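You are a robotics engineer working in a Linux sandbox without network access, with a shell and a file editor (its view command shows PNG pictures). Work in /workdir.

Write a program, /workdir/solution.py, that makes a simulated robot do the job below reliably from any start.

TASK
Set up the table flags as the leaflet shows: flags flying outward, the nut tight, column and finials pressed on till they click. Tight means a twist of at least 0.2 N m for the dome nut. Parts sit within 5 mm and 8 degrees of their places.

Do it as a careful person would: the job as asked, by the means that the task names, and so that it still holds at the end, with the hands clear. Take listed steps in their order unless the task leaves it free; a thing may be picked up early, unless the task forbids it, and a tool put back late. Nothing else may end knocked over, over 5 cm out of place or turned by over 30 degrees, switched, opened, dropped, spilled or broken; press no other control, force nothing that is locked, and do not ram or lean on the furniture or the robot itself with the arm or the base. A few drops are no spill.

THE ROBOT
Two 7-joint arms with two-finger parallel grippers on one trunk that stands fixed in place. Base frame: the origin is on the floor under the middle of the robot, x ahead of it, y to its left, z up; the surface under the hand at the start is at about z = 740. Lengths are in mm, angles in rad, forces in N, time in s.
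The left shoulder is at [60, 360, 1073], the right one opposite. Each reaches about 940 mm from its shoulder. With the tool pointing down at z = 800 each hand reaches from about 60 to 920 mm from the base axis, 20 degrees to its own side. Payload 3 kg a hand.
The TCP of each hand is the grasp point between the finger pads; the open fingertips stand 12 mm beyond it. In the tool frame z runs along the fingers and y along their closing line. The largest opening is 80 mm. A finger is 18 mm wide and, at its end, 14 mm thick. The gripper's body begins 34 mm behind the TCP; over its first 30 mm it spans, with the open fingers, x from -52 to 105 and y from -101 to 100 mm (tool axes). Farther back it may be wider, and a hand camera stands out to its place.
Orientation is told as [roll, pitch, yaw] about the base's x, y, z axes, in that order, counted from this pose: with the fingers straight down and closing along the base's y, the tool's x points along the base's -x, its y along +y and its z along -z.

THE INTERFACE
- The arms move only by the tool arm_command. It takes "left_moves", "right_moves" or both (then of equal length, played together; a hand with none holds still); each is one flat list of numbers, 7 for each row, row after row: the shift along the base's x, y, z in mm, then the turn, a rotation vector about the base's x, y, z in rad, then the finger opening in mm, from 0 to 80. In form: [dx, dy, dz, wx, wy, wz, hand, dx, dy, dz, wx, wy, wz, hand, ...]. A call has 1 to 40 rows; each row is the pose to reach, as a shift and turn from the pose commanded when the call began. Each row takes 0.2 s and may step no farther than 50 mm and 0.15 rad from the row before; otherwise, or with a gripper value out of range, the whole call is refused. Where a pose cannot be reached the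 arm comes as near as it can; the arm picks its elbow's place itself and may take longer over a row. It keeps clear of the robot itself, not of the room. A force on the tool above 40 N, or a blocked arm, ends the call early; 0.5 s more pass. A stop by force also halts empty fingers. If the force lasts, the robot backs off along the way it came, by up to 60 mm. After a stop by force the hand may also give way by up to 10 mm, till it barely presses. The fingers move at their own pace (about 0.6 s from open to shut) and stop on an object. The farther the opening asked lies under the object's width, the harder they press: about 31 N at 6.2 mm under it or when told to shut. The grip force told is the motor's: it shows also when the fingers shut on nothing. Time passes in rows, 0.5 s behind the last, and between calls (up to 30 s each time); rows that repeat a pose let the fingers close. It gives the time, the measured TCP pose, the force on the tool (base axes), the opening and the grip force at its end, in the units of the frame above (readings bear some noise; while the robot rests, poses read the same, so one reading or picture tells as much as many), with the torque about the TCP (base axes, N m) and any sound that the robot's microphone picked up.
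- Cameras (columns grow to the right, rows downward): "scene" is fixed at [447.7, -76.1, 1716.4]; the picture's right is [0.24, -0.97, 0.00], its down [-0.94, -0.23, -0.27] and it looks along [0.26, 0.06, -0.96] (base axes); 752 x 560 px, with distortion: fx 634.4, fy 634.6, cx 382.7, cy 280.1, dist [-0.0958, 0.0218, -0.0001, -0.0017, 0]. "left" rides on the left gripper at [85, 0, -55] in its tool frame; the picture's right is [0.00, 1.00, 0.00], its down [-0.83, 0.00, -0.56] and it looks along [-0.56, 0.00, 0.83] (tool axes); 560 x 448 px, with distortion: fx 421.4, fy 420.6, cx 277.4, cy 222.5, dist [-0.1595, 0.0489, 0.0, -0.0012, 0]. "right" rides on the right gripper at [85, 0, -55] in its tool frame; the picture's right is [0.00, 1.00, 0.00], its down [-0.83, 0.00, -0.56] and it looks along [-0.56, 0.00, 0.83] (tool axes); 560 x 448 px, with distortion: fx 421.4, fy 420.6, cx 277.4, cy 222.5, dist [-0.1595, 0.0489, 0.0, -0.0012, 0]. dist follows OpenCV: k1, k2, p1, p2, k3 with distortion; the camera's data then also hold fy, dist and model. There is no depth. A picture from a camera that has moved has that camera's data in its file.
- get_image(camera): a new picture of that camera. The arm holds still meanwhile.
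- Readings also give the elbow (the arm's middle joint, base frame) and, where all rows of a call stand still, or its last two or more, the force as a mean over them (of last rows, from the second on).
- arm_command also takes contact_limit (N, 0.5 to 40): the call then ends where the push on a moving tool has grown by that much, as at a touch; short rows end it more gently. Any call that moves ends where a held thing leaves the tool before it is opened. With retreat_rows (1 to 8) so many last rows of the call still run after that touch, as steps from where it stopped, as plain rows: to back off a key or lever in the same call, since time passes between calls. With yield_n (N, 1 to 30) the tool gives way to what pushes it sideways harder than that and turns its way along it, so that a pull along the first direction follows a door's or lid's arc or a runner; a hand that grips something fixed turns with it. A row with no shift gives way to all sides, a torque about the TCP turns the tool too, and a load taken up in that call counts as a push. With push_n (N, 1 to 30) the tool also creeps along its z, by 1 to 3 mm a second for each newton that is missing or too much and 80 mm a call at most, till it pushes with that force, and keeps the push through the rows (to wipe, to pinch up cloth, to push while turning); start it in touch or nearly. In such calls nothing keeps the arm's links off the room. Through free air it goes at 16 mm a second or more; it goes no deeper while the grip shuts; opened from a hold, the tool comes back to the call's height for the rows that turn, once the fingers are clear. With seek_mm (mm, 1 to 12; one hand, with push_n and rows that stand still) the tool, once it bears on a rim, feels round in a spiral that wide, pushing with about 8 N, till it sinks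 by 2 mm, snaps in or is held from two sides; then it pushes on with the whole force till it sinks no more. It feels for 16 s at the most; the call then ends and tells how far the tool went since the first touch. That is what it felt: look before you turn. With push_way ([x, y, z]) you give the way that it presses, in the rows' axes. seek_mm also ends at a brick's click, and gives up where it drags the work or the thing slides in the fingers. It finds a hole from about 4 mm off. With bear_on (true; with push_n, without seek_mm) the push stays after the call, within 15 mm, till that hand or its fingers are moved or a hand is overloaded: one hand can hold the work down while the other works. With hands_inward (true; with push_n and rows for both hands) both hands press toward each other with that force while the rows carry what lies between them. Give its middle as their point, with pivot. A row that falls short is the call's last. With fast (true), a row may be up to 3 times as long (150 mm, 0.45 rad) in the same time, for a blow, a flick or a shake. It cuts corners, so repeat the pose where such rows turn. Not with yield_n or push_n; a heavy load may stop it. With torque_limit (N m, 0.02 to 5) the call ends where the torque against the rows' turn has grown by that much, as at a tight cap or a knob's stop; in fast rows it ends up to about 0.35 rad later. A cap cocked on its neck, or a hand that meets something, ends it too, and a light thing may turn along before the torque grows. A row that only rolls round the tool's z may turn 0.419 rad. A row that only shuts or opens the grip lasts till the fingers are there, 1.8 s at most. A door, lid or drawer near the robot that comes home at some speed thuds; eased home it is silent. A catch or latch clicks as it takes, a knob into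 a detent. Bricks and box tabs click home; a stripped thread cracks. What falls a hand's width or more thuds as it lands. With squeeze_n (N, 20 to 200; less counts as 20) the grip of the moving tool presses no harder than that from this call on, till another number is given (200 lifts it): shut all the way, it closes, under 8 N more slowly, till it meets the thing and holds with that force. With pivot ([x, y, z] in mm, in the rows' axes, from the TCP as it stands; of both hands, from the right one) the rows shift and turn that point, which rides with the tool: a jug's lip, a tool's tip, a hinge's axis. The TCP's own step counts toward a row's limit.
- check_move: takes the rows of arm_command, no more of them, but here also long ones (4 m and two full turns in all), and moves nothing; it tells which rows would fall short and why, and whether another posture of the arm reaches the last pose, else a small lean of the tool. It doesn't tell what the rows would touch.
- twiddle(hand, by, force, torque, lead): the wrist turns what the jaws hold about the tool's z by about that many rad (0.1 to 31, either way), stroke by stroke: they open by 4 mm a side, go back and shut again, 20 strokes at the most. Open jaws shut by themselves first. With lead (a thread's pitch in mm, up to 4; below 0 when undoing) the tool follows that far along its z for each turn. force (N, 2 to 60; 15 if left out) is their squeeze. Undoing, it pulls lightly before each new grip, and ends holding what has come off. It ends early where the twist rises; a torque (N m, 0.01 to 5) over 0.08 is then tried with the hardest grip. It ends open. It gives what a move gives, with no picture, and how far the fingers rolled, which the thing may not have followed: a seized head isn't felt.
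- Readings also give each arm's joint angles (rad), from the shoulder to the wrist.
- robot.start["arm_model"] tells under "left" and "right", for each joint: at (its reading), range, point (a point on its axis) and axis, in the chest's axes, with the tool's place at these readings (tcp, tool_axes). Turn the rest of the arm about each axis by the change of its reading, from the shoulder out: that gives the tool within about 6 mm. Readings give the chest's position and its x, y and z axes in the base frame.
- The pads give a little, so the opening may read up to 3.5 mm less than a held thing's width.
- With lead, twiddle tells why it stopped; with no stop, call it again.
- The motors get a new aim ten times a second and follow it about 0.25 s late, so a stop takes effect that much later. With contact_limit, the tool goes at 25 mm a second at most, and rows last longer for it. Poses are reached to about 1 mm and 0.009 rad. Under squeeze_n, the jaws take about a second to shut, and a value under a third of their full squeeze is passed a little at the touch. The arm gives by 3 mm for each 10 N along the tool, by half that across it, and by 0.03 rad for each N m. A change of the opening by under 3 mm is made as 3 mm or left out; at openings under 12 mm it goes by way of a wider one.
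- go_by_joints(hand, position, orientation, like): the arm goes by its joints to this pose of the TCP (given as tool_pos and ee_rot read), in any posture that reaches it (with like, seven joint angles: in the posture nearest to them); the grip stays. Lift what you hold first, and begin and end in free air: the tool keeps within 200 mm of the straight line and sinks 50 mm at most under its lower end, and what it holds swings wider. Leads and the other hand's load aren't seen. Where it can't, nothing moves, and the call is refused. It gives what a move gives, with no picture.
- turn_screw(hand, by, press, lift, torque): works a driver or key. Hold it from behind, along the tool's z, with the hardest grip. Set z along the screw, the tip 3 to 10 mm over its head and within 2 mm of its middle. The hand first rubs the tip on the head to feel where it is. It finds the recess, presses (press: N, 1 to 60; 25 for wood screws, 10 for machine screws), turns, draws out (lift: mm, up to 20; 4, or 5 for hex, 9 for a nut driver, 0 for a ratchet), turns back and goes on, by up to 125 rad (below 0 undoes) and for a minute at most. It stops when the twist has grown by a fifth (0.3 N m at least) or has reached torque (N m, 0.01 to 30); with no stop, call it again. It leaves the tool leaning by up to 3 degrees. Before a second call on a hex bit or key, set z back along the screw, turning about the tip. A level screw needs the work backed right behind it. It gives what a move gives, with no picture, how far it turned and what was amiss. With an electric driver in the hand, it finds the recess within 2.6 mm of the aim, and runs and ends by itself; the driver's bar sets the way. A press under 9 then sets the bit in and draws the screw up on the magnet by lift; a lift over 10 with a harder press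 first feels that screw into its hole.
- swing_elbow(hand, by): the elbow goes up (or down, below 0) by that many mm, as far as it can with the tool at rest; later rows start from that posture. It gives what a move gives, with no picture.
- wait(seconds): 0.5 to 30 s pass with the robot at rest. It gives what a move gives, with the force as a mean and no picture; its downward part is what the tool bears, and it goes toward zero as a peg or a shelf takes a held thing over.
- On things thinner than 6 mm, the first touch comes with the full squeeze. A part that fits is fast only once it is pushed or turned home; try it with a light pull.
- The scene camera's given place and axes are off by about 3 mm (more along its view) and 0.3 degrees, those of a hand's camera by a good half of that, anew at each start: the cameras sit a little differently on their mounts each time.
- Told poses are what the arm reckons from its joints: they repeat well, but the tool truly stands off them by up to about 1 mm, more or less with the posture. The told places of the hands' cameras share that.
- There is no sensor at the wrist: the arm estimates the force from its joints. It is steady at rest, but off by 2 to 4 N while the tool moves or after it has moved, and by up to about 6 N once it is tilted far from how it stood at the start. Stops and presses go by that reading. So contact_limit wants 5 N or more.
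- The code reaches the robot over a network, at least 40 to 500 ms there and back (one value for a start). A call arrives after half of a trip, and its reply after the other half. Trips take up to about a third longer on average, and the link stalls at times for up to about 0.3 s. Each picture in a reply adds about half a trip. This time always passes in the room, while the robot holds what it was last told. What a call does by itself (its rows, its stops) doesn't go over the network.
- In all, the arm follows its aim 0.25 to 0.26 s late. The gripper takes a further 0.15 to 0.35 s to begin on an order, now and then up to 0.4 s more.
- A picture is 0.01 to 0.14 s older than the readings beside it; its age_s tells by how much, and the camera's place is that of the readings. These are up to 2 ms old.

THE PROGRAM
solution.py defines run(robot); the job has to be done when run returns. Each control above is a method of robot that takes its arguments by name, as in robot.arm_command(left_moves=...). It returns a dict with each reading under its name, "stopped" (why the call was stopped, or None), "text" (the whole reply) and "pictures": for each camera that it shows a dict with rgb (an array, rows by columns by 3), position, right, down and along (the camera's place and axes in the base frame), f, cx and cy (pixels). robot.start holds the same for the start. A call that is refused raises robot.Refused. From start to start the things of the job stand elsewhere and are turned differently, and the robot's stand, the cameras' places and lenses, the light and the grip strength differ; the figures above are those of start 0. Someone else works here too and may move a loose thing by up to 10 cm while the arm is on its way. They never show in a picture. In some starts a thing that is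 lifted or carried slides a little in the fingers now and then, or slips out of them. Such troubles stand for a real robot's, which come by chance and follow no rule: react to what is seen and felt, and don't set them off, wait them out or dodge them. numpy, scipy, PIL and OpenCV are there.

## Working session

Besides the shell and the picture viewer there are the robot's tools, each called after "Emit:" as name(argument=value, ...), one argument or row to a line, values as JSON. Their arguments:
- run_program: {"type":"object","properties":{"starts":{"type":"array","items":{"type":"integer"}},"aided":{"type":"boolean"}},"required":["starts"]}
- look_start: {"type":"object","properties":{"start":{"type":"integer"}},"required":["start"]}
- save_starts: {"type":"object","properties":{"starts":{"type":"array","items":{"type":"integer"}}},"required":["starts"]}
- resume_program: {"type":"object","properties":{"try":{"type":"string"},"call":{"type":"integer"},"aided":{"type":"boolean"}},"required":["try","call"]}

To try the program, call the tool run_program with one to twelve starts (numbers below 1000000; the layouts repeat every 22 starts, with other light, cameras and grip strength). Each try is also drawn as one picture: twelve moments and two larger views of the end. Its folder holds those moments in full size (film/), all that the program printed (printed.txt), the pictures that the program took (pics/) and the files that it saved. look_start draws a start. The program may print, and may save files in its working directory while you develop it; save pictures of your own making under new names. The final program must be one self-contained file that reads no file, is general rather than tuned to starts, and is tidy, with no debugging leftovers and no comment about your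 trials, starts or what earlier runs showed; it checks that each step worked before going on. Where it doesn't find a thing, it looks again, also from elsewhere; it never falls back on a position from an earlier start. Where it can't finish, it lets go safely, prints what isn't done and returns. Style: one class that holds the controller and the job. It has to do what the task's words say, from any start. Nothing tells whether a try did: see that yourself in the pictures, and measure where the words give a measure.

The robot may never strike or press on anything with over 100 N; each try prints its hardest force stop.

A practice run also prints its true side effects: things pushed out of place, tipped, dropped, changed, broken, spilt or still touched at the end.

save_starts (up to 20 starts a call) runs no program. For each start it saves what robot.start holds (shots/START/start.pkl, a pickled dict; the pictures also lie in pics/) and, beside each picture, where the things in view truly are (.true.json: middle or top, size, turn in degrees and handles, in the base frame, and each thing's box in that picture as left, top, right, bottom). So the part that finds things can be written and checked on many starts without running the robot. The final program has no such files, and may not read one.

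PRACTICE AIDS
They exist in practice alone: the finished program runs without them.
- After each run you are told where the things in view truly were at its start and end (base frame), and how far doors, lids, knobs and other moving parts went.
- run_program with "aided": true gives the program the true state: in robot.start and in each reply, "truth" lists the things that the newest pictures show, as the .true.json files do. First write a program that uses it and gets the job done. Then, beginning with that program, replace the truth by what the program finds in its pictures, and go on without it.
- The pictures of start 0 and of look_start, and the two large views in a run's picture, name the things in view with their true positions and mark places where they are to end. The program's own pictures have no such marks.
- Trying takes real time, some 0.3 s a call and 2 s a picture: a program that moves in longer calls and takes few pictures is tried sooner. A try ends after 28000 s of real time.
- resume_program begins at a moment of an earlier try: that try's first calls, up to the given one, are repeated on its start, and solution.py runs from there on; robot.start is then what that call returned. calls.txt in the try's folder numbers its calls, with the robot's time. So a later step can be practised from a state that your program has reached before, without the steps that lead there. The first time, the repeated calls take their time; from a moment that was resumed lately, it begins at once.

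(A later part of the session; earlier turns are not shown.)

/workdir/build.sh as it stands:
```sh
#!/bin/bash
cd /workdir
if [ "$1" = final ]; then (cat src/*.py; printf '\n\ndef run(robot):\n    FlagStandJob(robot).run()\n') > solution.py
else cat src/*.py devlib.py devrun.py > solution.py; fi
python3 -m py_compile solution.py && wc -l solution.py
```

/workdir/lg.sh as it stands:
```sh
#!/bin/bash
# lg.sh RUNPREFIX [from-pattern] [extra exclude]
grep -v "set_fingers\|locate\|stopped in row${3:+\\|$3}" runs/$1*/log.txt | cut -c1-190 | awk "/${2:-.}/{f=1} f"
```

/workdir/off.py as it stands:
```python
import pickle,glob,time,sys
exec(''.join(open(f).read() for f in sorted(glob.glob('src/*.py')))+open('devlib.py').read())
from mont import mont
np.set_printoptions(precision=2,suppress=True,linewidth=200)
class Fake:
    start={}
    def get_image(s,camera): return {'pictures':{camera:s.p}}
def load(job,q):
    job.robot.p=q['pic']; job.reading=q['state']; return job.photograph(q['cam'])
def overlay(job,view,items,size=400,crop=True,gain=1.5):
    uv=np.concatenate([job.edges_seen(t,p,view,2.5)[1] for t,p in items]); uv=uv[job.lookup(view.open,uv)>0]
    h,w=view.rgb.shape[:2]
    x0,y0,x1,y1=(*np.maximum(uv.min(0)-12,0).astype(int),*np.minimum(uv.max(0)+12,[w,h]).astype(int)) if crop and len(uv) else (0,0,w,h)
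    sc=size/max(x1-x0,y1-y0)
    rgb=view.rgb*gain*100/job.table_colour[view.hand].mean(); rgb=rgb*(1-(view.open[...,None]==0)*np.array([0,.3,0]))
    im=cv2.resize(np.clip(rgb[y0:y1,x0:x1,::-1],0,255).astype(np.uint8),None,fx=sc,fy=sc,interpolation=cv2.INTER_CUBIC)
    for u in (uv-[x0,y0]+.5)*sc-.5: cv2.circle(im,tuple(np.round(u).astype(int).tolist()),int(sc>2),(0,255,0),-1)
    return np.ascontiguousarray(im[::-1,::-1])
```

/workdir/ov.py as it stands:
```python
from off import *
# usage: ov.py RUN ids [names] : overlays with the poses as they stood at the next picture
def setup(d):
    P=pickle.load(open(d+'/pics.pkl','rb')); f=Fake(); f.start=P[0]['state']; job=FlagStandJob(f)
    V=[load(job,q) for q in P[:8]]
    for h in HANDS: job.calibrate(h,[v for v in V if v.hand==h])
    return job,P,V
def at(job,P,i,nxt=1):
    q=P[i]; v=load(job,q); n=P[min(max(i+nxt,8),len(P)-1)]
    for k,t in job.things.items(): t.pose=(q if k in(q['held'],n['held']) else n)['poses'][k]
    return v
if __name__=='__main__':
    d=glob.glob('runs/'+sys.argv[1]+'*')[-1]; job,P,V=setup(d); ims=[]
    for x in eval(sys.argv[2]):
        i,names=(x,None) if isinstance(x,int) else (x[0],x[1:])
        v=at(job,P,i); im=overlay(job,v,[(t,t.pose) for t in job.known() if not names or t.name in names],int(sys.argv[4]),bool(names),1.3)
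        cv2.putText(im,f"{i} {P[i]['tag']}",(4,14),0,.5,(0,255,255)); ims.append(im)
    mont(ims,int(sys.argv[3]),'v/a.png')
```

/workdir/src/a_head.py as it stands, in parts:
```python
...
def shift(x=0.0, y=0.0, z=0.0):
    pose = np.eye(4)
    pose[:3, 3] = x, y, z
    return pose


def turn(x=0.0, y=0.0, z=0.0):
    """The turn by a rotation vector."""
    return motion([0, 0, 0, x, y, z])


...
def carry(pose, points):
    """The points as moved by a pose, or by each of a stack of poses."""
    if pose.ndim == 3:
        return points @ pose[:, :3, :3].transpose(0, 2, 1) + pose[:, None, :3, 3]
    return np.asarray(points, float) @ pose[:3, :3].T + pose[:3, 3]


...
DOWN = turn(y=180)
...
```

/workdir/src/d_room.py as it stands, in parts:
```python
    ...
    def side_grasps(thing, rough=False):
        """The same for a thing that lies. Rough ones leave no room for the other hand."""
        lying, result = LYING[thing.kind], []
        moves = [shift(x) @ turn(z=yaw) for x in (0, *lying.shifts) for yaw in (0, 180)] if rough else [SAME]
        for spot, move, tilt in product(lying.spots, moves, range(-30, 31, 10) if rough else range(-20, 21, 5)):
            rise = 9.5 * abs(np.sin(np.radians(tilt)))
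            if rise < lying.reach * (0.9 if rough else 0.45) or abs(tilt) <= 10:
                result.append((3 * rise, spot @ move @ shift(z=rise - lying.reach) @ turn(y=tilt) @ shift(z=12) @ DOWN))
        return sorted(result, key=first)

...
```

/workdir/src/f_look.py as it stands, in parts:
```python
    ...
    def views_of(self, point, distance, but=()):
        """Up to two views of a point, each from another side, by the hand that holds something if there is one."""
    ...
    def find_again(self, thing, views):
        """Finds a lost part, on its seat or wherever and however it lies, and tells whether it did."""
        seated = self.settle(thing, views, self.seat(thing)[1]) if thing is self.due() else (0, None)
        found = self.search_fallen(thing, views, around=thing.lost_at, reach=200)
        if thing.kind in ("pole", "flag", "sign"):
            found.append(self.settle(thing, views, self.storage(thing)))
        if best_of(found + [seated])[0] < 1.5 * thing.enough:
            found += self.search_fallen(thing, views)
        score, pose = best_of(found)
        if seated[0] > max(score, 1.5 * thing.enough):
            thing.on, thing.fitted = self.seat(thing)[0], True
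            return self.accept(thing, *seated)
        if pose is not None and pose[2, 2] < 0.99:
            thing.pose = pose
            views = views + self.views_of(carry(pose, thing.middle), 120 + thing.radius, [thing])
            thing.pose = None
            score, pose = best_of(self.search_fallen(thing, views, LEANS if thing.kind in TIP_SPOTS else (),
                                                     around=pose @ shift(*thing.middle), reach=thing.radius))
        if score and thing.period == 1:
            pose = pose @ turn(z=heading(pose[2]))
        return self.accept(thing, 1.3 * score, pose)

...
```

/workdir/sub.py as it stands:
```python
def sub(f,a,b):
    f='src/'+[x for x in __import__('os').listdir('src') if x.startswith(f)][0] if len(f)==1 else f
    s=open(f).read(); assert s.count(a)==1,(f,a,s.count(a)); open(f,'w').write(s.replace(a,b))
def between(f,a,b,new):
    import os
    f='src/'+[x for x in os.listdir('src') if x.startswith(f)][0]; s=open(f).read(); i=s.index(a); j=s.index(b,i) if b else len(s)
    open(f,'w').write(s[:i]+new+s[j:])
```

```bash
cd /workdir && python3 - <<'E'
from sub import *
sub('f', """            views = views + self.views_of(carry(pose, thing.middle), 120 + thing.radius, [thing])
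            thing.pose = None
""", """            close = self.views_of(carry(pose, thing.middle), 120 + thing.radius, [thing])
            thing.pose, views = None, close if len(close) > 1 else views + close
""")
E
cat devlib.py; cat sv.py; cat dry2.py; ls runs | tail -15
```

```text
# development only: true poses from the aids
def true_poses(truth):
    out = {}
    names = {'flag stand base': ('base', (0, 0, 16)), 'two socket yoke': ('yoke', (0, 0, 20.3)), 'flag pole': ('pole', (0, 0, 95)),
             'blue flag': ('left flag', (55, 0, 37.5)), 'red flag': ('right flag', (55, 0, 37.5)), 'welcome sign': ('sign', (0, 0, 18)),
             'square column': ('column', (0, 0, 33)), 'dome nut': ('nut', (0, 0, 10)), 'spear finial': ('finial', (0, 0, 15.3)),
             'flag holder': ('holder', (0, 0, 23.3))}
    seen = set()
    for t in truth or []:
        if t['name'] in names and (t['name'], tuple(t['centre'])) not in seen:
            seen.add((t['name'], tuple(t['centre'])))
            n, c = names[t['name']]
            out.setdefault(n, []).append(shift(*t['centre']) @ turn(z=t['yaw']) @ inv(shift(*c)))
    return out
def true_of(tp, name, near=None):
    c = tp.get(name) or tp.get(name.split()[-1]) or []
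    if not c: return None
    if near is not None: return min(c, key=lambda p: norm(p[:3, 3] - near[:3, 3]))
    return max(c, key=lambda p: p[1, 3] * SIDE.get(name.split()[0], 1))
CENTRES = dict(base=(0,0,16), yoke=(0,0,20.3), pole=(0,0,95), flag=(55,0,37.5), sign=(0,0,18), column=(0,0,33), nut=(0,0,10), finial=(0,0,15.3), holder=(0,0,23.3))
from ov import *
# survey regression: sv.py RUNPREFIX...
from multiprocessing import Pool
def one(d):
    job,P,V=setup(d); job.sweep=lambda:V; T=sum([p['truth'] or [] for p in P[:8]],[]); tp=true_poses(T)
    L=[t for t in T if t['name']=='leaflet' and t['centre'][1]<400]
    if L: tp['leaflet']=[shift(*L[0]['centre'][:2],740)@turn(z=L[0]['yaw'])]
    t0=time.process_time(); out=d[5:]
    try: job.survey()
    except Exception as e: out+=' FAIL '+repr(e)
    for t in job.known():
        U=true_of(tp,t.name,t.pose); e=0 if U is None else norm((carry(U,t.middle)-carry(t.pose,t.middle))[:2]); a=0 if U is None else abs((heading(t.pose[:,0])-heading(U[:,0])+t.period/2)%t.period-t.period/2)
        out+=f" {t.kind[:2]}{t.score*100:.0f}"+(f"(!{e:.0f},{a:.0f})" if e>3.5 or a>3 else '')
    return out+f' {time.process_time()-t0:.0f}s'
if __name__=='__main__':
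    cv2.setNumThreads(1)
    for r in Pool(2).imap(one,sorted(d for p in sys.argv[1:] for d in glob.glob('runs/'+p+'*') if glob.glob(d+'/pics.pkl'))): print(r)
from dry import *
import off
FLAT=dict(column=(90,0),yoke=(93,0),nut=(90,0),finial=(91,0),pole=(92,0),flag=(90,-2.3),sign=(90,0))
def one2(i):
    job=make(i); rng=np.random.default_rng(i); off.print=lambda *a:job.out.append('!!'+' '.join(map(str,a))); job.survey(); R=[]; done=set()
    while job.due():
        t=job.due()
        if job.site is not None and norm((job.site-job.things['base'].pose))<1 and t.name not in done and (not KINDS or t.kind in KINDS):
            done.add(t.name); old=t.pose; r=FLAT[t.kind]; rest=turn(x=r[0]*rng.choice([1,-1]))@turn(z=r[1]); rest=shift(*-carry(rest,t.middle)[:2],740-carry(rest,t.points)[:,2].min())@rest
            for k in range(999):
                xy=old[:2,3]+rng.random()*(job.seat(t)[1]-old)[:2,3]+rng.normal(size=2)*50; p=shift(*xy)@turn(z=rng.uniform(0,360))@rest
                if job.has_room(t,p) and job.least_gap(t.boxes,p,job.obstacles([t]))>2 and job.inland(xy)>10: break
            t.pose=p; t.taken=SAME; job.out=[]; t0=time.process_time(); gap=job.least_gap(t.boxes,p,job.obstacles([t]))
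            try:
                for k in range(8):
                    if not t.fitted: job.advance()
            except Exception as e: job.out.append('FAIL '+(str(e) if isinstance(e,Mishap) else " ".join(traceback.format_exc().split())[-200:]))
            R.append((t.kind,t.fitted,f"{i} {t.name} {xy.round()} gap{gap:.0f} {time.process_time()-t0:.0f}s "+' '.join(job.out)))
            if not t.fitted:
                job.held=dict.fromkeys(HANDS); job.giver=t.grip=None; t.pose=old; job.tool=dict(PARK)
        else: job.advance()
    return R
KINDS=sys.argv[2:]
if __name__=='__main__':
    A=sum(Pool(2).map(one2,eval(sys.argv[1]),1),[])
    for k in FLAT:
        B=[a for a in A if a[0]==k]; print(k,sum(a[1] for a in B),'/',len(B))
        for a in [a for a in B if a[1]][:2]+[a for a in B if not a[1]][:4]: print('   ',a[2][:260])
027_start120
027_start121
028_start110
028_start114
028_start115
028_start116
028_start117
028_start118
028_start122
028_start123
028_start124
028_start125
028_start126
028_start127
029_start0
```

```bash
cd /workdir && export OMP_NUM_THREADS=1 OPENBLAS_NUM_THREADS=1 MALLOC_TRIM_THRESHOLD_=1000000000 MALLOC_MMAP_THRESHOLD_=1000000000 && python3 - <<'E'
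from sub import *
sub('d', """                result.append((3 * rise, spot @ move @ shift(z=rise - lying.reach) @ turn(y=tilt) @ shift(z=12) @ DOWN))
""", """                lever = abs(carry(inv(spot @ move), thing.middle)[0]) / thing.radius
                result.append((3 * rise + 5 * lever * rough,
                               spot @ move @ shift(z=rise - lying.reach) @ turn(y=tilt) @ shift(z=12) @ DOWN))
""")
E
./build.sh && time python3 sv.py 028 027_start120 | cut -c1-200
```

```text
1960 solution.py
027_start120 ba67 co34 yo72 nu39 si59 le65 fi57 po47 fl69 ho59 fi52 po37 fl58 ho56 28s
028_start110 ba65 co37 yo74 nu39 si74 le61 fi55 po49 fl72 ho58 fi53 po43 fl60 ho58 36s
028_start114 ba69 co36 yo77 nu35 si72 le68 fi65 po47 fl73 ho57 fi55 po45 fl66 ho62 36s
028_start115 ba69 co33 yo73 nu38 si73 le64 fi55 po42 fl72 ho56 fi50 po38 fl60 ho59 40s
028_start116 ba68 co40 yo73 nu34 si64 le55 fi52 po44 fl70 ho59 fi51 po37 fl64 ho57 35s
028_start117 ba69 co32 yo76 nu36 si71 le66 fi54 po46 fl72 ho58 fi52 po41 fl64 ho59 34s
028_start118 ba68 co35 yo74 nu33 si72 le64 fi56 po43 fl71 ho58 fi54 po38 fl65 ho56 33s
028_start122 ba63 co30 yo71 nu34 si72 le63 fi52 po45 fl71 ho56 fi51 po41 fl57 ho59 29s
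028_start123 ba64 co35 yo75 nu31 si73 le65 fi56 po39 fl66 ho56 fi49 po43 fl60 ho60 27s
028_start124 ba71 co33 yo75 nu34 si56 le66 fi51 po44 fl69 ho59 fi51 po41 fl65 ho62 26s
028_start125 ba64 co34 yo73 nu40 si70 le68 fi52 po34 fl71 ho51 fi51 po33 fl65 ho53 35s
028_start126 ba66 co35 yo75 nu33 si72 le63 fi56 po39 fl68 ho55 fi51 po40 fl63 ho58 28s
028_start127 ba70 co36 yo79 nu32 si74 le68 fi57 po47 fl74 ho59 fi53 po45 fl62 ho62 24s
real	3m45.014s
user	7m1.311s
sys	0m1.134s
```

Emit:
run_program(
  starts=[116,118,120,125,126,110,113,117,123,127,14,18],
  aided=true,
)

```text
start 116: the program ran to its end; ended at 777 s after 382 calls; force stops 0; side effects: none; picture: runs/030_start116/film.png
truly, at the start (base frame, mm): flag stand base middle [756.0, 25.0, 756.0], turned -98.0 degrees; two socket yoke middle [613.0, 41.0, 760.0], turned -44.0 degrees; flag pole middle [779.0, 203.0, 847.0], turned -108.0 degrees; blue flag middle [744.0, 269.0, 789.0], turned 72.0 degrees; flag pole middle [699.0, -145.0, 847.0], turned -104.0 degrees; red flag middle [635.0, -178.0, 789.0], turned -104.0 degrees; welcome sign middle [698.0, 279.0, 770.0], turned -108.0 degrees; square column middle [545.0, 246.0, 773.0], turned 83.0 degrees; dome nut middle [594.0, 186.0, 750.0], turned -64.0 degrees; spear finial middle [596.0, 119.0, 755.0], turned 41.0 degrees; spear finial middle [585.0, 239.0, 755.0], turned -171.0 degrees; flag holder middle [641.0, -175.0, 763.0], turned -104.0 degrees
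truly, at the end (base frame, mm): flag stand base middle [730.0, 23.0, 756.0], turned -93.0 degrees; two socket yoke middle [743.0, 23.0, 824.0], turned -94.0 degrees; flag pole middle [747.0, 88.0, 902.0], turned -109.0 degrees; blue flag middle [751.0, 150.0, 930.0], turned 86.0 degrees; flag pole middle [739.0, -43.0, 902.0], turned -94.0 degrees; red flag middle [736.0, -105.0, 930.0], turned -92.0 degrees; welcome sign middle [697.0, 25.0, 776.0], turned -93.0 degrees; square column middle [742.0, 23.0, 791.0], turned 87.0 degrees; dome nut middle [742.0, 23.0, 825.0], turned -143.0 degrees; spear finial middle [737.0, -65.0, 998.0], turned 69.0 degrees; spear finial middle [748.0, 110.0, 998.0], turned 141.0 degrees
The table flags are set up.

start 118: the program ran to its end; ended at 687 s after 201 calls; force stops 0; side effects: none; picture: runs/030_start118/film.png
truly, at the start (base frame, mm): flag stand base middle [739.0, -9.0, 756.0], turned 163.0 degrees; two socket yoke middle [599.0, 182.0, 760.0], turned -13.0 degrees; flag pole middle [801.0, 168.0, 847.0], turned -102.0 degrees; blue flag middle [758.0, 230.0, 789.0], turned 78.0 degrees; flag pole middle [706.0, -183.0, 847.0], turned -52.0 degrees; red flag middle [692.0, -254.0, 789.0], turned -52.0 degrees; welcome sign middle [711.0, 235.0, 770.0], turned -102.0 degrees; square column middle [826.0, 105.0, 773.0], turned 125.0 degrees; dome nut middle [540.0, 7.0, 750.0], turned 148.0 degrees; spear finial middle [570.0, 121.0, 755.0], turned 75.0 degrees; spear finial middle [644.0, -118.0, 755.0], turned 49.0 degrees; flag holder middle [693.0, -247.0, 763.0], turned -52.0 degrees; flag holder middle [762.0, 224.0, 763.0], turned -102.0 degrees; thumb nut middle [655.0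, 530.0, 748.0], turned 180.0 degrees; grooved post middle [775.0, 531.0, 834.0], turned -90.0 degrees
truly, at the end (base frame, mm): flag stand base middle [739.0, -11.0, 756.0], turned 162.0 degrees; two socket yoke middle [599.0, 182.0, 760.0], turned -13.0 degrees; flag pole middle [801.0, 168.0, 847.0], turned -102.0 degrees; blue flag middle [758.0, 230.0, 789.0], turned 78.0 degrees; flag pole middle [706.0, -183.0, 847.0], turned -52.0 degrees; red flag middle [692.0, -254.0, 789.0], turned -52.0 degrees; welcome sign middle [711.0, 235.0, 770.0], turned -102.0 degrees; square column middle [869.0, 93.0, 750.0], turned 53.0 degrees; dome nut middle [540.0, 7.0, 750.0], turned 148.0 degrees; spear finial middle [570.0, 121.0, 755.0], turned 75.0 degrees; spear finial middle [644.0, -118.0, 755.0], turned 49.0 degrees
the column slipped out of the fingers
no hand can move the column
no hand can move the column
no hand can move the column
no hand can move the column
no hand can move the column
Not done: the column is not fitted, the yoke is not fitted, the nut is not fitted, the left pole is not fitted, the right pole is not fitted, the left flag is not fitted, the right flag is not fitted, the left finial is not fitted, the right finial is not fitted, the sign is not fitted, the nut is not tight

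start 120: the program ran to its end; ended at 922 s after 383 calls; force stops 0; side effects: none; picture: runs/030_start120/film.png
truly, at the start (base frame, mm): flag stand base middle [783.0, 95.0, 756.0], turned -55.0 degrees; two socket yoke middle [578.0, -57.0, 760.0], turned -94.0 degrees; flag pole middle [792.0, 244.0, 847.0], turned -110.0 degrees; blue flag middle [759.0, 311.0, 789.0], turned 70.0 degrees; flag pole middle [761.0, -66.0, 847.0], turned -65.0 degrees; red flag middle [732.0, -132.0, 789.0], turned -65.0 degrees; welcome sign middle [714.0, 323.0, 770.0], turned -110.0 degrees; square column middle [608.0, 345.0, 773.0], turned -141.0 degrees; dome nut middle [637.0, 155.0, 750.0], turned 128.0 degrees; spear finial middle [559.0, 34.0, 755.0], turned -23.0 degrees; spear finial middle [625.0, 64.0, 755.0], turned 85.0 degrees; flag holder middle [735.0, -126.0, 763.0], turned -65.0 degrees; flag holder middle [762.0, 305.0, 763.0], turned -110.0 degrees; thumb nut middle [655.0, 630.0, 748.0], turned 180.0 degrees
truly, at the end (base frame, mm): flag stand base middle [710.0, 70.0, 756.0], turned -109.0 degrees; two socket yoke middle [722.0, 66.0, 824.0], turned -109.0 degrees; flag pole middle [743.0, 128.0, 902.0], turned -124.0 degrees; blue flag middle [763.0, 187.0, 930.0], turned 72.0 degrees; flag pole middle [700.0, 4.0, 902.0], turned -94.0 degrees; red flag middle [679.0, -55.0, 930.0], turned -109.0 degrees; welcome sign middle [678.0, 81.0, 776.0], turned -109.0 degrees; square column middle [722.0, 66.0, 791.0], turned 161.0 degrees; dome nut middle [722.0, 66.0, 825.0], turned 16.0 degrees; spear finial middle [692.0, -16.0, 998.0], turned -6.0 degrees; spear finial middle [750.0, 148.0, 998.0], turned 20.0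 degrees
The table flags are set up.

start 125: the program ran to its end; ended at 944 s after 404 calls; force stops 0; side effects: none; picture: runs/030_start125/film.png
truly, at the start (base frame, mm): flag stand base middle [741.0, -51.0, 756.0], turned -97.0 degrees; two socket yoke middle [555.0, 163.0, 760.0], turned 85.0 degrees; flag pole middle [765.0, 164.0, 847.0], turned -62.0 degrees; blue flag middle [693.0, 185.0, 789.0], turned 118.0 degrees; flag pole middle [691.0, -240.0, 847.0], turned -81.0 degrees; red flag middle [644.0, -295.0, 789.0], turned -81.0 degrees; welcome sign middle [654.0, 159.0, 770.0], turned -62.0 degrees; square column middle [800.0, -180.0, 773.0], turned -16.0 degrees; dome nut middle [598.0, -176.0, 750.0], turned -85.0 degrees; spear finial middle [568.0, -108.0, 755.0], turned 67.0 degrees; spear finial middle [591.0, -28.0, 755.0], turned 4.0 degrees; flag holder middle [700.0, 183.0, 763.0], turned -62.0 degrees; flag holder middle [649.0, -289.0, 763.0], turned -81.0 degrees; grooved post middle [775.0, 481.0, 834.0], turned -90.0 degrees; grooved post middle [775.0, 546.0, 834.0], turned -90.0 degrees; peg holder middle [775.0, 515.0, 760.0], turned -90.0 degrees
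truly, at the end (base frame, mm): flag stand base middle [692.0, -91.0, 756.0], turned -90.0 degrees; two socket yoke middle [704.0, -91.0, 824.0], turned 90.0 degrees; flag pole middle [704.0, -26.0, 902.0], turned -75.0 degrees; blue flag middle [704.0, 37.0, 930.0], turned 90.0 degrees; flag pole middle [704.0, -157.0, 902.0], turned -75.0 degrees; red flag middle [705.0, -219.0, 930.0], turned -89.0 degrees; welcome sign middle [658.0, -91.0, 776.0], turned -89.0 degrees; square column middle [704.0, -91.0, 791.0], turned -89.0 degrees; dome nut middle [704.0, -91.0, 825.0], turned 6.0 degrees; spear finial middle [704.0, -178.0, 999.0], turned 133.0 degrees; spear finial middle [704.0, -4.0, 998.0], turned -34.0 degrees; flag holder middle [649.0, -289.0, 763.0], turned -81.0 degrees
The table flags are set up.

start 126: the program ran to its end; ended at 1331 s after 549 calls; force stops 0; side effects: none; picture: runs/030_start126/film.png
truly, at the start (base frame, mm): flag stand base middle [765.0, 42.0, 756.0], turned -26.0 degrees; two socket yoke middle [601.0, 162.0, 760.0], turned 103.0 degrees; flag pole middle [832.0, 230.0, 847.0], turned -72.0 degrees; blue flag middle [764.0, 262.0, 789.0], turned 108.0 degrees; flag pole middle [774.0, -120.0, 847.0], turned -85.0 degrees; red flag middle [724.0, -172.0, 789.0], turned -85.0 degrees; welcome sign middle [721.0, 243.0, 770.0], turned -72.0 degrees; square column middle [546.0, 110.0, 773.0], turned 75.0 degrees; dome nut middle [559.0, -270.0, 750.0], turned -89.0 degrees; spear finial middle [742.0, 387.0, 755.0], turned -32.0 degrees; spear finial middle [863.0, -143.0, 755.0], turned -46.0 degrees; flag holder middle [729.0, -167.0, 763.0], turned -85.0 degrees; flag holder middle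 [770.0, 259.0, 763.0], turned -72.0 degrees
truly, at the end (base frame, mm): flag stand base middle [690.0, 5.0, 756.0], turned -90.0 degrees; two socket yoke middle [702.0, 5.0, 824.0], turned 89.0 degrees; flag pole middle [703.0, 70.0, 902.0], turned -59.0 degrees; blue flag middle [703.0, 133.0, 930.0], turned 90.0 degrees; flag pole middle [701.0, -61.0, 902.0], turned -74.0 degrees; red flag middle [702.0, -123.0, 930.0], turned -89.0 degrees; welcome sign middle [656.0, 4.0, 776.0], turned -90.0 degrees; square column middle [702.0, 5.0, 791.0], turned 90.0 degrees; dome nut middle [702.0, 5.0, 825.0], turned -38.0 degrees; spear finial middle [703.0, 92.0, 998.0], turned -180.0 degrees; spear finial middle [701.0, -83.0, 998.0], turned -173.0 degrees
the column slipped out of the fingers
the column is not where it was
The table flags are set up.

start 110: the program ran to its end; ended at 911 s after 392 calls; force stops 0; side effects: none; picture: runs/030_start110/film.png
truly, at the start (base frame, mm): flag stand base middle [743.0, -61.0, 756.0], turned -142.0 degrees; two socket yoke middle [632.0, -236.0, 760.0], turned -66.0 degrees; flag pole middle [808.0, 89.0, 847.0], turned -101.0 degrees; blue flag middle [764.0, 150.0, 789.0], turned 79.0 degrees; flag pole middle [822.0, -203.0, 847.0], turned -85.0 degrees; red flag middle [772.0, -256.0, 789.0], turned -85.0 degrees; welcome sign middle [717.0, 154.0, 770.0], turned -101.0 degrees; square column middle [526.0, 90.0, 773.0], turned 148.0 degrees; dome nut middle [621.0, 159.0, 750.0], turned 22.0 degrees; spear finial middle [634.0, 97.0, 755.0], turned -100.0 degrees; spear finial middle [571.0, -263.0, 755.0], turned 167.0 degrees; flag holder middle [768.0, 144.0, 763.0],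 turned -101.0 degrees; grooved post middle [775.0, 481.0, 834.0], turned -90.0 degrees; thumb nut middle [655.0, 480.0, 748.0], turned 180.0 degrees
truly, at the end (base frame, mm): flag stand base middle [709.0, -73.0, 756.0], turned -90.0 degrees; two socket yoke middle [721.0, -72.0, 824.0], turned 90.0 degrees; flag pole middle [722.0, -7.0, 902.0], turned -75.0 degrees; blue flag middle [723.0, 56.0, 930.0], turned 89.0 degrees; flag pole middle [721.0, -138.0, 902.0], turned -106.0 degrees; red flag middle [721.0, -200.0, 930.0], turned -90.0 degrees; welcome sign middle [675.0, -72.0, 776.0], turned -90.0 degrees; square column middle [721.0, -73.0, 791.0], turned 90.0 degrees; dome nut middle [721.0, -73.0, 825.0], turned 124.0 degrees; spear finial middle [722.0, 15.0, 998.0], turned -143.0 degrees; spear finial middle [721.0, -160.0, 998.0], turned -137.0 degrees
The table flags are set up.

start 113: the program ran to its end; ended at 774 s after 408 calls; force stops 0; side effects: none; picture: runs/030_start113/film.png
truly, at the start (base frame, mm): flag stand base middle [818.0, 111.0, 756.0], turned -21.0 degrees; two socket yoke middle [913.0, 304.0, 760.0], turned -103.0 degrees; flag pole middle [822.0, 359.0, 847.0], turned -58.0 degrees; blue flag middle [748.0, 373.0, 789.0], turned 123.0 degrees; flag pole middle [782.0, -36.0, 847.0], turned -81.0 degrees; red flag middle [736.0, -92.0, 789.0], turned -81.0 degrees; welcome sign middle [711.0, 344.0, 770.0], turned -57.0 degrees; square column middle [621.0, 205.0, 773.0], turned -58.0 degrees; dome nut middle [610.0, 88.0, 750.0], turned 108.0 degrees; spear finial middle [675.0, 188.0, 755.0], turned -56.0 degrees; spear finial middle [614.0, 160.0, 755.0], turned -168.0 degrees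; flag holder middle [740.0, -86.0, 763.0], turned -81.0 degrees; flag holder middle [755.0, 372.0, 763.0], turned -57.0 degrees
truly, at the end (base frame, mm): flag stand base middle [730.0, 101.0, 756.0], turned -105.0 degrees; two socket yoke middle [742.0, 98.0, 824.0], turned -105.0 degrees; flag pole middle [759.0, 161.0, 902.0], turned -44.0 degrees; blue flag middle [775.0, 221.0, 930.0], turned 75.0 degrees; flag pole middle [725.0, 35.0, 902.0], turned -105.0 degrees; red flag middle [709.0, -26.0, 930.0], turned -105.0 degrees; welcome sign middle [698.0, 110.0, 776.0], turned -105.0 degrees; square column middle [742.0, 98.0, 791.0], turned -15.0 degrees; dome nut middle [742.0, 98.0, 825.0], turned 9.0 degrees; spear finial middle [765.0, 182.0, 998.0], turned -107.0 degrees; spear finial middle [719.0, 13.0, 998.0], turned -145.0 degrees
The table flags are set up.

start 117: the program ran to its end; ended at 1102 s after 483 calls; force stops 0; side effects: none; picture: runs/030_start117/film.png
truly, at the start (base frame, mm): flag stand base middle [727.0, 16.0, 756.0], turned -90.0 degrees; two socket yoke middle [587.0, 58.0, 760.0], turned -30.0 degrees; flag pole middle [769.0, 209.0, 847.0], turned -97.0 degrees; blue flag middle [721.0, 267.0, 789.0], turned 83.0 degrees; flag pole middle [823.0, -144.0, 847.0], turned -73.0 degrees; red flag middle [785.0, -205.0, 789.0], turned -73.0 degrees; welcome sign middle [674.0, 268.0, 770.0], turned -97.0 degrees; square column middle [669.0, 379.0, 773.0], turned 56.0 degrees; dome nut middle [825.0, 45.0, 750.0], turned 99.0 degrees; spear finial middle [584.0, 151.0, 755.0], turned 6.0 degrees; spear finial middle [634.0, -254.0, 755.0], turned -140.0 degrees; flag holder middle [725.0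, 262.0, 763.0], turned -97.0 degrees; grooved post middle [775.0, 581.0, 834.0], turned -90.0 degrees; flag holder middle [788.0, -199.0, 763.0], turned -73.0 degrees; thumb nut middle [655.0, 580.0, 748.0], turned 180.0 degrees; grooved post middle [775.0, 646.0, 834.0], turned -90.0 degrees
truly, at the end (base frame, mm): flag stand base middle [711.0, 12.0, 756.0], turned -90.0 degrees; two socket yoke middle [724.0, 13.0, 824.0], turned -90.0 degrees; flag pole middle [724.0, 78.0, 902.0], turned -106.0 degrees; blue flag middle [727.0, 140.0, 930.0], turned 87.0 degrees; flag pole middle [723.0, -53.0, 902.0], turned -90.0 degrees; red flag middle [723.0, -116.0, 930.0], turned -90.0 degrees; welcome sign middle [677.0, 13.0, 776.0], turned -90.0 degrees; square column middle [723.0, 12.0, 791.0], turned 0.0 degrees; dome nut middle [723.0, 12.0, 825.0], turned -6.0 degrees; spear finial middle [724.0, 100.0, 998.0], turned -37.0 degrees; spear finial middle [723.0, -75.0, 998.0], turned -56.0 degrees
the nut is not where it was
the nut slipped out of the fingers
The table flags are set up.

start 123: the program ran to its end; ended at 980 s after 445 calls; force stops 0; side effects: none; picture: runs/030_start123/film.png
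truly, at the start (base frame, mm): flag stand base middle [746.0, 42.0, 756.0], turned 112.0 degrees; two socket yoke middle [566.0, 126.0, 760.0], turned -66.0 degrees; flag pole middle [794.0, 216.0, 847.0], turned -100.0 degrees; blue flag middle [749.0, 276.0, 789.0], turned 80.0 degrees; flag pole middle [816.0, -124.0, 847.0], turned -90.0 degrees; red flag middle [762.0, -171.0, 789.0], turned -90.0 degrees; welcome sign middle [702.0, 279.0, 770.0], turned -100.0 degrees; square column middle [604.0, 333.0, 773.0], turned -26.0 degrees; dome nut middle [862.0, 135.0, 750.0], turned -55.0 degrees; spear finial middle [639.0, 239.0, 755.0], turned -85.0 degrees; spear finial middle [618.0, -274.0, 755.0], turned -174.0 degrees; flag holder middle [767.0, -167.0, 763.0], turned -90.0 degrees; flag holder middle [753.0, 271.0, 763.0], turned -100.0 degrees; thumb nut middle [655.0, 580.0, 748.0], turned 180.0 degrees
truly, at the end (base frame, mm): flag stand base middle [691.0, 51.0, 756.0], turned -106.0 degrees; two socket yoke middle [702.0, 47.0, 824.0], turned -106.0 degrees; flag pole middle [720.0, 110.0, 902.0], turned -106.0 degrees; blue flag middle [738.0, 170.0, 930.0], turned 74.0 degrees; flag pole middle [685.0, -16.0, 902.0], turned -98.0 degrees; red flag middle [668.0, -76.0, 930.0], turned -106.0 degrees; welcome sign middle [658.0, 59.0, 776.0], turned -106.0 degrees; square column middle [702.0, 47.0, 791.0], turned -106.0 degrees; dome nut middle [702.0, 47.0, 825.0], turned 5.0 degrees; spear finial middle [726.0, 131.0, 998.0], turned -24.0 degrees; spear finial middle [679.0, -37.0, 998.0], turned -117.0 degrees
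the nut slipped out of the fingers
The table flags are set up.

start 127: the program ran to its end; ended at 914 s after 428 calls; force stops 0; side effects: none; picture: runs/030_start127/film.png
truly, at the start (base frame, mm): flag stand base middle [735.0, -72.0, 756.0], turned 166.0 degrees; two socket yoke middle [550.0, 94.0, 760.0], turned -65.0 degrees; flag pole middle [814.0, 134.0, 847.0], turned -75.0 degrees; blue flag middle [748.0, 169.0, 789.0], turned 105.0 degrees; flag pole middle [837.0, -276.0, 847.0], turned -108.0 degrees; red flag middle [770.0, -304.0, 789.0], turned -108.0 degrees; welcome sign middle [704.0, 152.0, 770.0], turned -75.0 degrees; square column middle [762.0, 46.0, 773.0], turned -151.0 degrees; dome nut middle [555.0, -272.0, 750.0], turned -9.0 degrees; spear finial middle [841.0, 32.0, 755.0], turned 28.0 degrees; spear finial middle [578.0, -178.0, 755.0], turned 46.0 degrees; flag holder middle [776.0, -301.0, 763.0], turned -108.0 degrees; flag holder middle [754.0, 166.0, 763.0], turned -75.0 degrees
truly, at the end (base frame, mm): flag stand base middle [671.0, -106.0, 756.0], turned -91.0 degrees; two socket yoke middle [683.0, -106.0, 824.0], turned -91.0 degrees; flag pole middle [684.0, -41.0, 902.0], turned -60.0 degrees; blue flag middle [686.0, 22.0, 930.0], turned 87.0 degrees; flag pole middle [682.0, -172.0, 902.0], turned -121.0 degrees; red flag middle [683.0, -234.0, 930.0], turned -89.0 degrees; welcome sign middle [637.0, -106.0, 776.0], turned -91.0 degrees; square column middle [683.0, -107.0, 791.0], turned 179.0 degrees; dome nut middle [683.0, -107.0, 825.0], turned 56.0 degrees; spear finial middle [684.0, -19.0, 998.0], turned -175.0 degrees; spear finial middle [682.0, -194.0, 998.0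], turned 106.0 degrees
the nut has slid in the fingers
The table flags are set up.

start 14: the program ran to its end; ended at 1139 s after 512 calls; force stops 0; side effects: none; picture: runs/030_start14/film.png
truly, at the start (base frame, mm): flag stand base middle [738.0, -10.0, 756.0], turned -90.0 degrees; two socket yoke middle [589.0, 23.0, 760.0], turned -80.0 degrees; flag pole middle [812.0, 155.0, 847.0], turned -111.0 degrees; blue flag middle [780.0, 224.0, 789.0], turned 69.0 degrees; flag pole middle [794.0, -195.0, 847.0], turned -94.0 degrees; red flag middle [736.0, -238.0, 789.0], turned -94.0 degrees; welcome sign middle [734.0, 236.0, 770.0], turned -111.0 degrees; square column middle [884.0, 10.0, 773.0], turned -92.0 degrees; dome nut middle [596.0, -274.0, 750.0], turned -102.0 degrees; spear finial middle [666.0, 90.0, 755.0], turned -90.0 degrees; spear finial middle [819.0, 23.0, 755.0], turned -14.0 degrees; flag holder middle [742.0, -234.0, 763.0], turned -94.0 degrees; flag holder middle [783.0, 217.0, 763.0], turned -111.0 degrees
truly, at the end (base frame, mm): flag stand base middle [711.0, -29.0, 756.0], turned -90.0 degrees; two socket yoke middle [723.0, -29.0, 824.0], turned -91.0 degrees; flag pole middle [724.0, 37.0, 902.0], turned -91.0 degrees; blue flag middle [725.0, 99.0, 930.0], turned 89.0 degrees; flag pole middle [723.0, -94.0, 902.0], turned -103.0 degrees; red flag middle [722.0, -157.0, 930.0], turned -91.0 degrees; welcome sign middle [677.0, -28.0, 776.0], turned -90.0 degrees; square column middle [723.0, -29.0, 791.0], turned 90.0 degrees; dome nut middle [723.0, -29.0, 825.0], turned -53.0 degrees; spear finial middle [724.0, 59.0, 998.0], turned -145.0 degrees; spear finial middle [723.0,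 -116.0, 999.0], turned 166.0 degrees
the column slipped out of the fingers
the right pole slipped out of the fingers
The table flags are set up.

start 18: the program ran to its end; ended at 1673 s after 616 calls; force stops 0; side effects: none; picture: runs/030_start18/film.png
truly, at the start (base frame, mm): flag stand base middle [730.0, 26.0, 756.0], turned -99.0 degrees; two socket yoke middle [592.0, 186.0, 760.0], turned 122.0 degrees; flag pole middle [806.0, 204.0, 847.0], turned -76.0 degrees; blue flag middle [740.0, 241.0, 789.0], turned 104.0 degrees; flag pole middle [763.0, -136.0, 847.0], turned -83.0 degrees; red flag middle [715.0, -189.0, 789.0], turned -83.0 degrees; welcome sign middle [696.0, 225.0, 770.0], turned -76.0 degrees; square column middle [597.0, -241.0, 773.0], turned -116.0 degrees; dome nut middle [583.0, 88.0, 750.0], turned -145.0 degrees; spear finial middle [885.0, 31.0, 755.0], turned 134.0 degrees; spear finial middle [640.0, 73.0, 755.0], turned -20.0 degrees; flag holder middle [746.0, 238.0, 763.0], turned -76.0 degrees; flag holder middle [719.0, -184.0, 763.0], turned -83.0 degrees
truly, at the end (base frame, mm): flag stand base middle [711.0, 27.0, 756.0], turned -120.0 degrees; two socket yoke middle [722.0, 21.0, 824.0], turned -120.0 degrees; flag pole middle [755.0, 78.0, 902.0], turned -74.0 degrees; blue flag middle [788.0, 131.0, 930.0], turned 58.0 degrees; flag pole middle [689.0, -36.0, 902.0], turned -74.0 degrees; red flag middle [658.0, -90.0, 930.0], turned -120.0 degrees; welcome sign middle [696.0, 225.0, 770.0], turned -76.0 degrees; square column middle [721.0, 21.0, 791.0], turned -30.0 degrees; dome nut middle [721.0, 21.0, 825.0], turned -82.0 degrees; spear finial middle [737.0, 150.0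, 747.0], turned 104.0 degrees; spear finial middle [766.0, 96.0, 998.0], turned 34.0 degrees
the right finial slipped out of the fingers
the base is not where it was
no hand can move the right finial
no hand can move the right finial
the right finial is not where it was
no hand can move the right finial
no hand can move the right finial
the right finial is not where it was
no hand can move the right finial
Not done: the right finial is not fitted, the sign is not fitted
```

```bash
cd /workdir && ./lg.sh 030_start118 | head -40; echo ------; ./lg.sh 030_start18 "install.left finial" | head -70
```

```text
[0 p0 t0] survey()
[0 p0 t0] sweep()
    [25 p8 t57] refresh(left flag, [rec,rec]) -> True  left flag s=0.71 err [ 0.9 -0.1  0.5] -0.1
    [25 p8 t57] refresh(right flag, [rec,rec]) -> True  right flag s=0.65 err [ 0.2 -1.4  0.5] -0.4
    [25 p8 t57] choose_site() -> [690.  -12.2 740. ]/-105 6.0s
[25 p8 t57] set_aside(column)
[25 p8 t57] pick(column, plan(left,19.0,tilt 18))
    [34 p9 t109] refresh(column, [rec]) -> True  column s=0.44 err [-0.1 -1.4 -0. ] -0.0
    [34 p9 t109] feel(left, [819.6  96.2 828.2]/-130, 10, 4) -> False  [1.2, 0.0, 0.3] 0.15 36.3 0.0 [819.6  96.5 828.4]
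    [36 p10 t112] refresh(column, [rec,rec]) -> True  column s=0.44 err [-0.2 -1.4 -0. ] -0.1
    [36 p10 t112] feel(left, [823.5 100.8 809.1]/-130, 10, 4) -> False  [0.3, -0.7, 0.4] 0.2 36.3 0.0 [824.  100.3 809.4]
    [38 p10 t115] feel(left, [824.  100.4 821.3]/-130, 20, 3) -> False  [0.9, -1.3, -1.8] -0.11 4.6 39.0 [824.2 100.5 821.3]
[39 p10 t117] put_down(left, column, [600. 255. 740.]/-45)
PRINT the column slipped out of the fingers
[40 p10 t119] survey()
[40 p10 t119] sweep()
    [66 p18 t178] refresh(left flag, [rec,rec]) -> True  left flag s=0.75 err [ 0.8 -0.5  0.5] 0.0
    [66 p18 t178] refresh(right flag, [rec,rec]) -> True  right flag s=0.63 err [ 0.6 -1.6  0.5] -0.2
    [66 p18 t178] refresh(left pole, [rec,rec]) -> True  left pole s=0.50 err [-0.  -0.5 -0. ] 0.1
    [66 p18 t178] refresh(right pole, [rec,rec]) -> True  right pole s=0.40 err [ 0.4 -1.7 -0. ] -0.4
    [66 p18 t178] refresh(sign, [rec,rec]) -> True  sign s=0.65 err [ 0.6 -0.6 -0. ] 0.1
    [66 p18 t178] refresh(yoke, [rec,rec]) -> True  yoke s=0.76 err [ 0.2 -0.9  0.3] -0.5
    [66 p18 t178] refresh(left finial, [rec,rec]) -> True  left finial s=0.57 err [-0.2 -1.   0.3] 0.4
    [66 p18 t178] refresh(right finial, [rec,rec]) -> True  right finial s=0.58 err [-0.2 -1.8  0.3] 0.4
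    [66 p18 t178] refresh(nut, [rec,rec]) -> True  nut s=0.35 err [ 0.5 -1.3 -0. ] 0.2
[66 p18 t178] views_of([868.8  91.7 749.8], 155.79, [column])
    [66 p18 t178] find_again(column, [rec,rec]) -> True 72.0s column s=0.44 err [-3.3 -0.1 20.2] -0.1
[80 p20 t247] hold_out(column)
[80 p20 t247] set_aside(column)
PRINT no hand can move the column
[80 p20 t247] survey()
[80 p20 t247] sweep()
    [102 p28 t331] refresh(left flag, [rec,rec]) -> True  left flag s=0.71 err [ 0.6 -0.5  0.5] -0.0
    [102 p28 t331] refresh(right flag, [rec,rec]) -> True  right flag s=0.64 err [ 0.4 -1.4  0.5] -0.1
    [102 p28 t331] refresh(left pole, [rec,rec]) -> True  left pole s=0.44 err [ 0.1 -0.2 -0. ] 0.1
    [102 p28 t331] refresh(right pole, [rec,rec]) -> True  right pole s=0.35 err [ 0.3 -1.8 -0. ] -0.4
    [102 p28 t331] refresh(sign, [rec,rec]) -> True  sign s=0.74 err [ 0.5 -0.1 -0. ] 0.1
    [102 p28 t331] refresh(yoke, [rec,rec]) -> True  yoke s=0.75 err [ 0.3 -0.7  0.3] -0.6
    [102 p28 t331] refresh(left finial, [rec,rec]) -> True  left finial s=0.54 err [-0.3 -0.6  0.3] -0.0
    [102 p28 t331] refresh(right finial, [rec,rec]) -> True  right finial s=0.51 err [-0.2 -1.9  0.3] -0.3
------
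[437 p90 t1114] install(left finial)
[437 p90 t1114] pick(left finial, plan(left,7.8,tilt 10))
    [442 p91 t1126] refresh(left finial, [rec]) -> True  left finial s=0.64 err [0.3 0.7 0.3] 0.4
    [442 p91 t1126] feel(left, [636.3  75.7 774.7]/154, 10, 4) -> False  [1.2, -1.6, 2.5] 0.14 27.8 0.0 [636.9  75.5 774.6]
    [444 p92 t1128] refresh(left finial, [rec,rec]) -> True  left finial s=0.61 err [0.2 0.8 0.3] 0.4
    [444 p92 t1128] feel(left, [639.3  74.2 755. ]/155, 10, 4) -> False  [0.8, -0.8, 1.9] 0.07 27.8 0.0 [639.2  74.5 754.6]
    [446 p92 t1131] feel(left, [639.3  74.5 766.7]/156, 20, 3) -> False  [0.4, 0.4, -0.5] -0.16 13.2 23.1 [639.   74.2 766.9]
[447 p92 t1133] insert(left, left finial, [ 0. -0. -0.]/-30)
    [450 p93 t1141] refit_grip(left, left finial, [rec]) -> False  left finial s=0.41 err [-0.3  0.5 -0.4] 0.0 [0.9, 0.6, 0.3] -0.03 13.2 23.5 [ 785.3   72.7 1025.3]
    [452 p94 t1144] refit_grip(left, left finial, [rec]) -> False  left finial s=0.40 err [-0.3  0.3 -0.9] 0.4 [0.9, -2.5, 1.0] -0.01 13.2 22.6 [ 750.3  131.4 1018.9]
    [452 p94 t1144] refit_grip(left, left finial, [rec,rec]) -> False  left finial s=0.42 err [-0.2  0.3 -0.9] 0.5 [0.9, -2.5, 1.0] -0.01 13.2 22.6 [ 750.3  131.4 1018.9]
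    [452 p94 t1144] refresh(left pole, [rec,rec]) -> True  left pole s=0.52 err [ 0.3  0.7 -0.6] -0.4
    [447 p92 t1133] line_up(left, left finial, [ 0. -0. -0.]/-30) -> [764.1  94.3 982.4]/29 1.8s [0.9, -2.5, 1.0] -0.01 13.2 22.6 [ 750.3  131.4 1018.9]
    [452 p94 t1144] feel(left, [ 766.4  100.  1016.7]/-150, 9) -> False  [1.1, 0.5, 2.1] -0.02 13.2 22.8 [ 766.2   99.7 1016.7]
    [453 p94 t1149] feel(left, [ 766.1   99.5 1013.8]/-150, 9) -> False  [-1.4, -0.7, 1.1] 0.0 13.2 23.0 [ 766.    99.2 1013.6]
    [454 p94 t1150] feel(left, [ 765.9   99.1 1011.8]/-150, 9) -> False  [-0.2, -0.3, 1.8] 0.03 13.2 22.8 [ 766.    99.3 1011.9]
    [455 p94 t1151] feel(left, [ 765.    97.6 1004. ]/-150, 7, 1) -> False  [0.5, -2.1, 1.8] 0.05 13.2 22.8 [ 765.2   97.7 1004.5]
    [456 p94 t1153] feel(left, [ 764.8   97.2 1002. ]/-150, 7, 1) -> False  [1.9, 0.1, 2.2] 0.08 13.2 22.8 [ 764.5   97.1 1001.2]
    [457 p94 t1154] feel(left, [764.1  96.  995.7]/-150, 7, 1) -> False  [1.0, -0.2, 4.4] 0.01 13.2 23.2 [764.4  96.8 998.6]
    [452 p94 t1144] lower(left, left finial, [764.1  94.3 982.4]/29) -> 1.49  [1.0, -0.2, 4.4] 0.01 13.2 23.2 [764.4  96.8 998.6]
   ! 463 ['heard: snap']
    [458 p94 t1156] press(left, left finial, [764.1  94.3 982.4]/29, 32) -> True  [3.6, 1.7, 13.0] -0.03 13.2 22.5 [764.8  95.5 997.7]
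[464 p94 t1161] let_go(left, 29, [ 769.5  103.6 1038.7]/-150)
    [467 p95 t1165] refresh(left finial, [rec]) -> True  left finial s=0.63 err [ 0.1  1.2 -0.6] 0.0
[467 p95 t1165] install(right finial)
[467 p95 t1165] pick(right finial, plan(left,28.7,tilt 0))
    [471 p96 t1174] refresh(right finial, [rec]) -> False  right finial s=0.21 err [-7.5 -0.4  8.3] 0.4
PRINT the right finial is not where it was
[472 p96 t1175] survey()
[472 p96 t1175] sweep()
    [498 p104 t1232] refresh(yoke, [rec,rec]) -> True  yoke s=0.68 err [ 0.5  1.4 -0.7] -0.3
    [498 p104 t1232] refresh(left pole, [rec,rec]) -> True  left pole s=0.32 err [ 1.   0.9 -0.7] -0.3
    [498 p104 t1232] refresh(right pole, [rec,rec]) -> True  right pole s=0.49 err [ 0.8  2.2 -0.6] -0.3
    [498 p104 t1232] refresh(left flag, [rec,rec]) -> True  left flag s=0.63 err [0.5 0.3 1. ] -0.2
    [498 p104 t1232] refresh(right flag, [rec,rec]) -> True  right flag s=0.66 err [0.3 1.5 0.9] -0.1
    [498 p104 t1232] refresh(left finial, [rec,rec]) -> True  left finial s=0.48 err [ 0.4  0.9 -0.8] 0.3
    [498 p104 t1232] refresh(sign, [rec,rec]) -> True  sign s=0.68 err [ 0.6  1.2 -0. ] 0.3
[498 p104 t1232] views_of([738.1 152.1 746.6], 137.15, [right finial])
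    [498 p104 t1232] find_again(right finial, [rec,rec]) -> True 26.6s right finial s=0.53 err [-0.2  1.2 -0.4] 0.1
[509 p106 t1291] hold_out(right finial)
[509 p106 t1291] set_aside(right finial)
PRINT no hand can move the right finial
[509 p106 t1291] survey()
[509 p106 t1291] sweep()
    [532 p114 t1357] refresh(yoke, [rec,rec]) -> True  yoke s=0.70 err [ 0.2  1.5 -0.7] -0.3
    [532 p114 t1357] refresh(left pole, [rec,rec]) -> True  left pole s=0.28 err [ 0.6  0.9 -0.7] -0.3
    [532 p114 t1357] refresh(right pole, [rec,rec]) -> True  right pole s=0.45 err [ 0.4  1.6 -0.7] -0.3
    [532 p114 t1357] refresh(left flag, [rec,rec]) -> True  left flag s=0.68 err [0.9 1.1 0.6] 0.0
    [532 p114 t1357] refresh(right flag, [rec,rec]) -> True  right flag s=0.69 err [-0.1  1.4  0.4] -0.1
    [532 p114 t1357] refresh(left finial, [rec,rec]) -> True  left finial s=0.56 err [ 0.4  1.5 -0.9] 0.2
    [532 p114 t1357] refresh(sign, [rec,rec]) -> True  sign s=0.71 err [ 0.5  1.1 -0. ] 0.4
    [532 p114 t1357] refresh(right finial, [rec,rec]) -> True  right finial s=0.28 err [ 0.4  1.9 -0.4] -0.2
[532 p114 t1357] views_of([737.7 152.1 746.6], 137.15, [right finial])
    [532 p114 t1357] find_again(right finial, [rec,rec]) -> True 29.7s right finial s=0.57 err [-0.2  0.9 -0.4] -0.5
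[544 p116 t1419] hold_out(right finial)
[544 p116 t1419] set_aside(right finial)
PRINT no hand can move the right finial
[544 p116 t1419] survey()
[544 p116 t1419] sweep()
    [568 p124 t1489] refresh(yoke, [rec,rec]) -> True  yoke s=0.70 err [ 0.3  1.4 -0.7] -0.3
    [568 p124 t1489] refresh(left pole, [rec,rec]) -> True  left pole s=0.36 err [ 0.7  1.1 -0.7] -0.3
    [568 p124 t1489] refresh(right pole, [rec,rec]) -> True  right pole s=0.40 err [ 0.2  1.7 -0.7] -0.3
    [568 p124 t1489] refresh(left flag, [rec,rec]) -> True  left flag s=0.68 err [0.9 1.3 0.3] -0.0
    [568 p124 t1489] refresh(right flag, [rec,rec]) -> True  right flag s=0.64 err [0.1 1.3 0.6] 0.1
    [568 p124 t1489] refresh(left finial, [rec,rec]) -> True  left finial s=0.53 err [ 0.5  1.7 -1. ] -0.2
    [568 p124 t1489] refresh(sign, [rec,rec]) -> True  sign s=0.73 err [ 0.5  1.1 -0. ] 0.3
    [568 p124 t1489] refresh(right finial, [rec,rec]) -> False  right finial s=0.23 err [-0.2  0.9 -0.4] -0.5
    [568 p124 t1489] find_again(right finial, [rec,rec]) -> True 13.8s right finial s=0.34 err [-10.   -0.3   8.3] 0.3
[568 p124 t1489] install(right finial)
[568 p124 t1489] pick(right finial, plan(left,31.5,tilt 10))
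```

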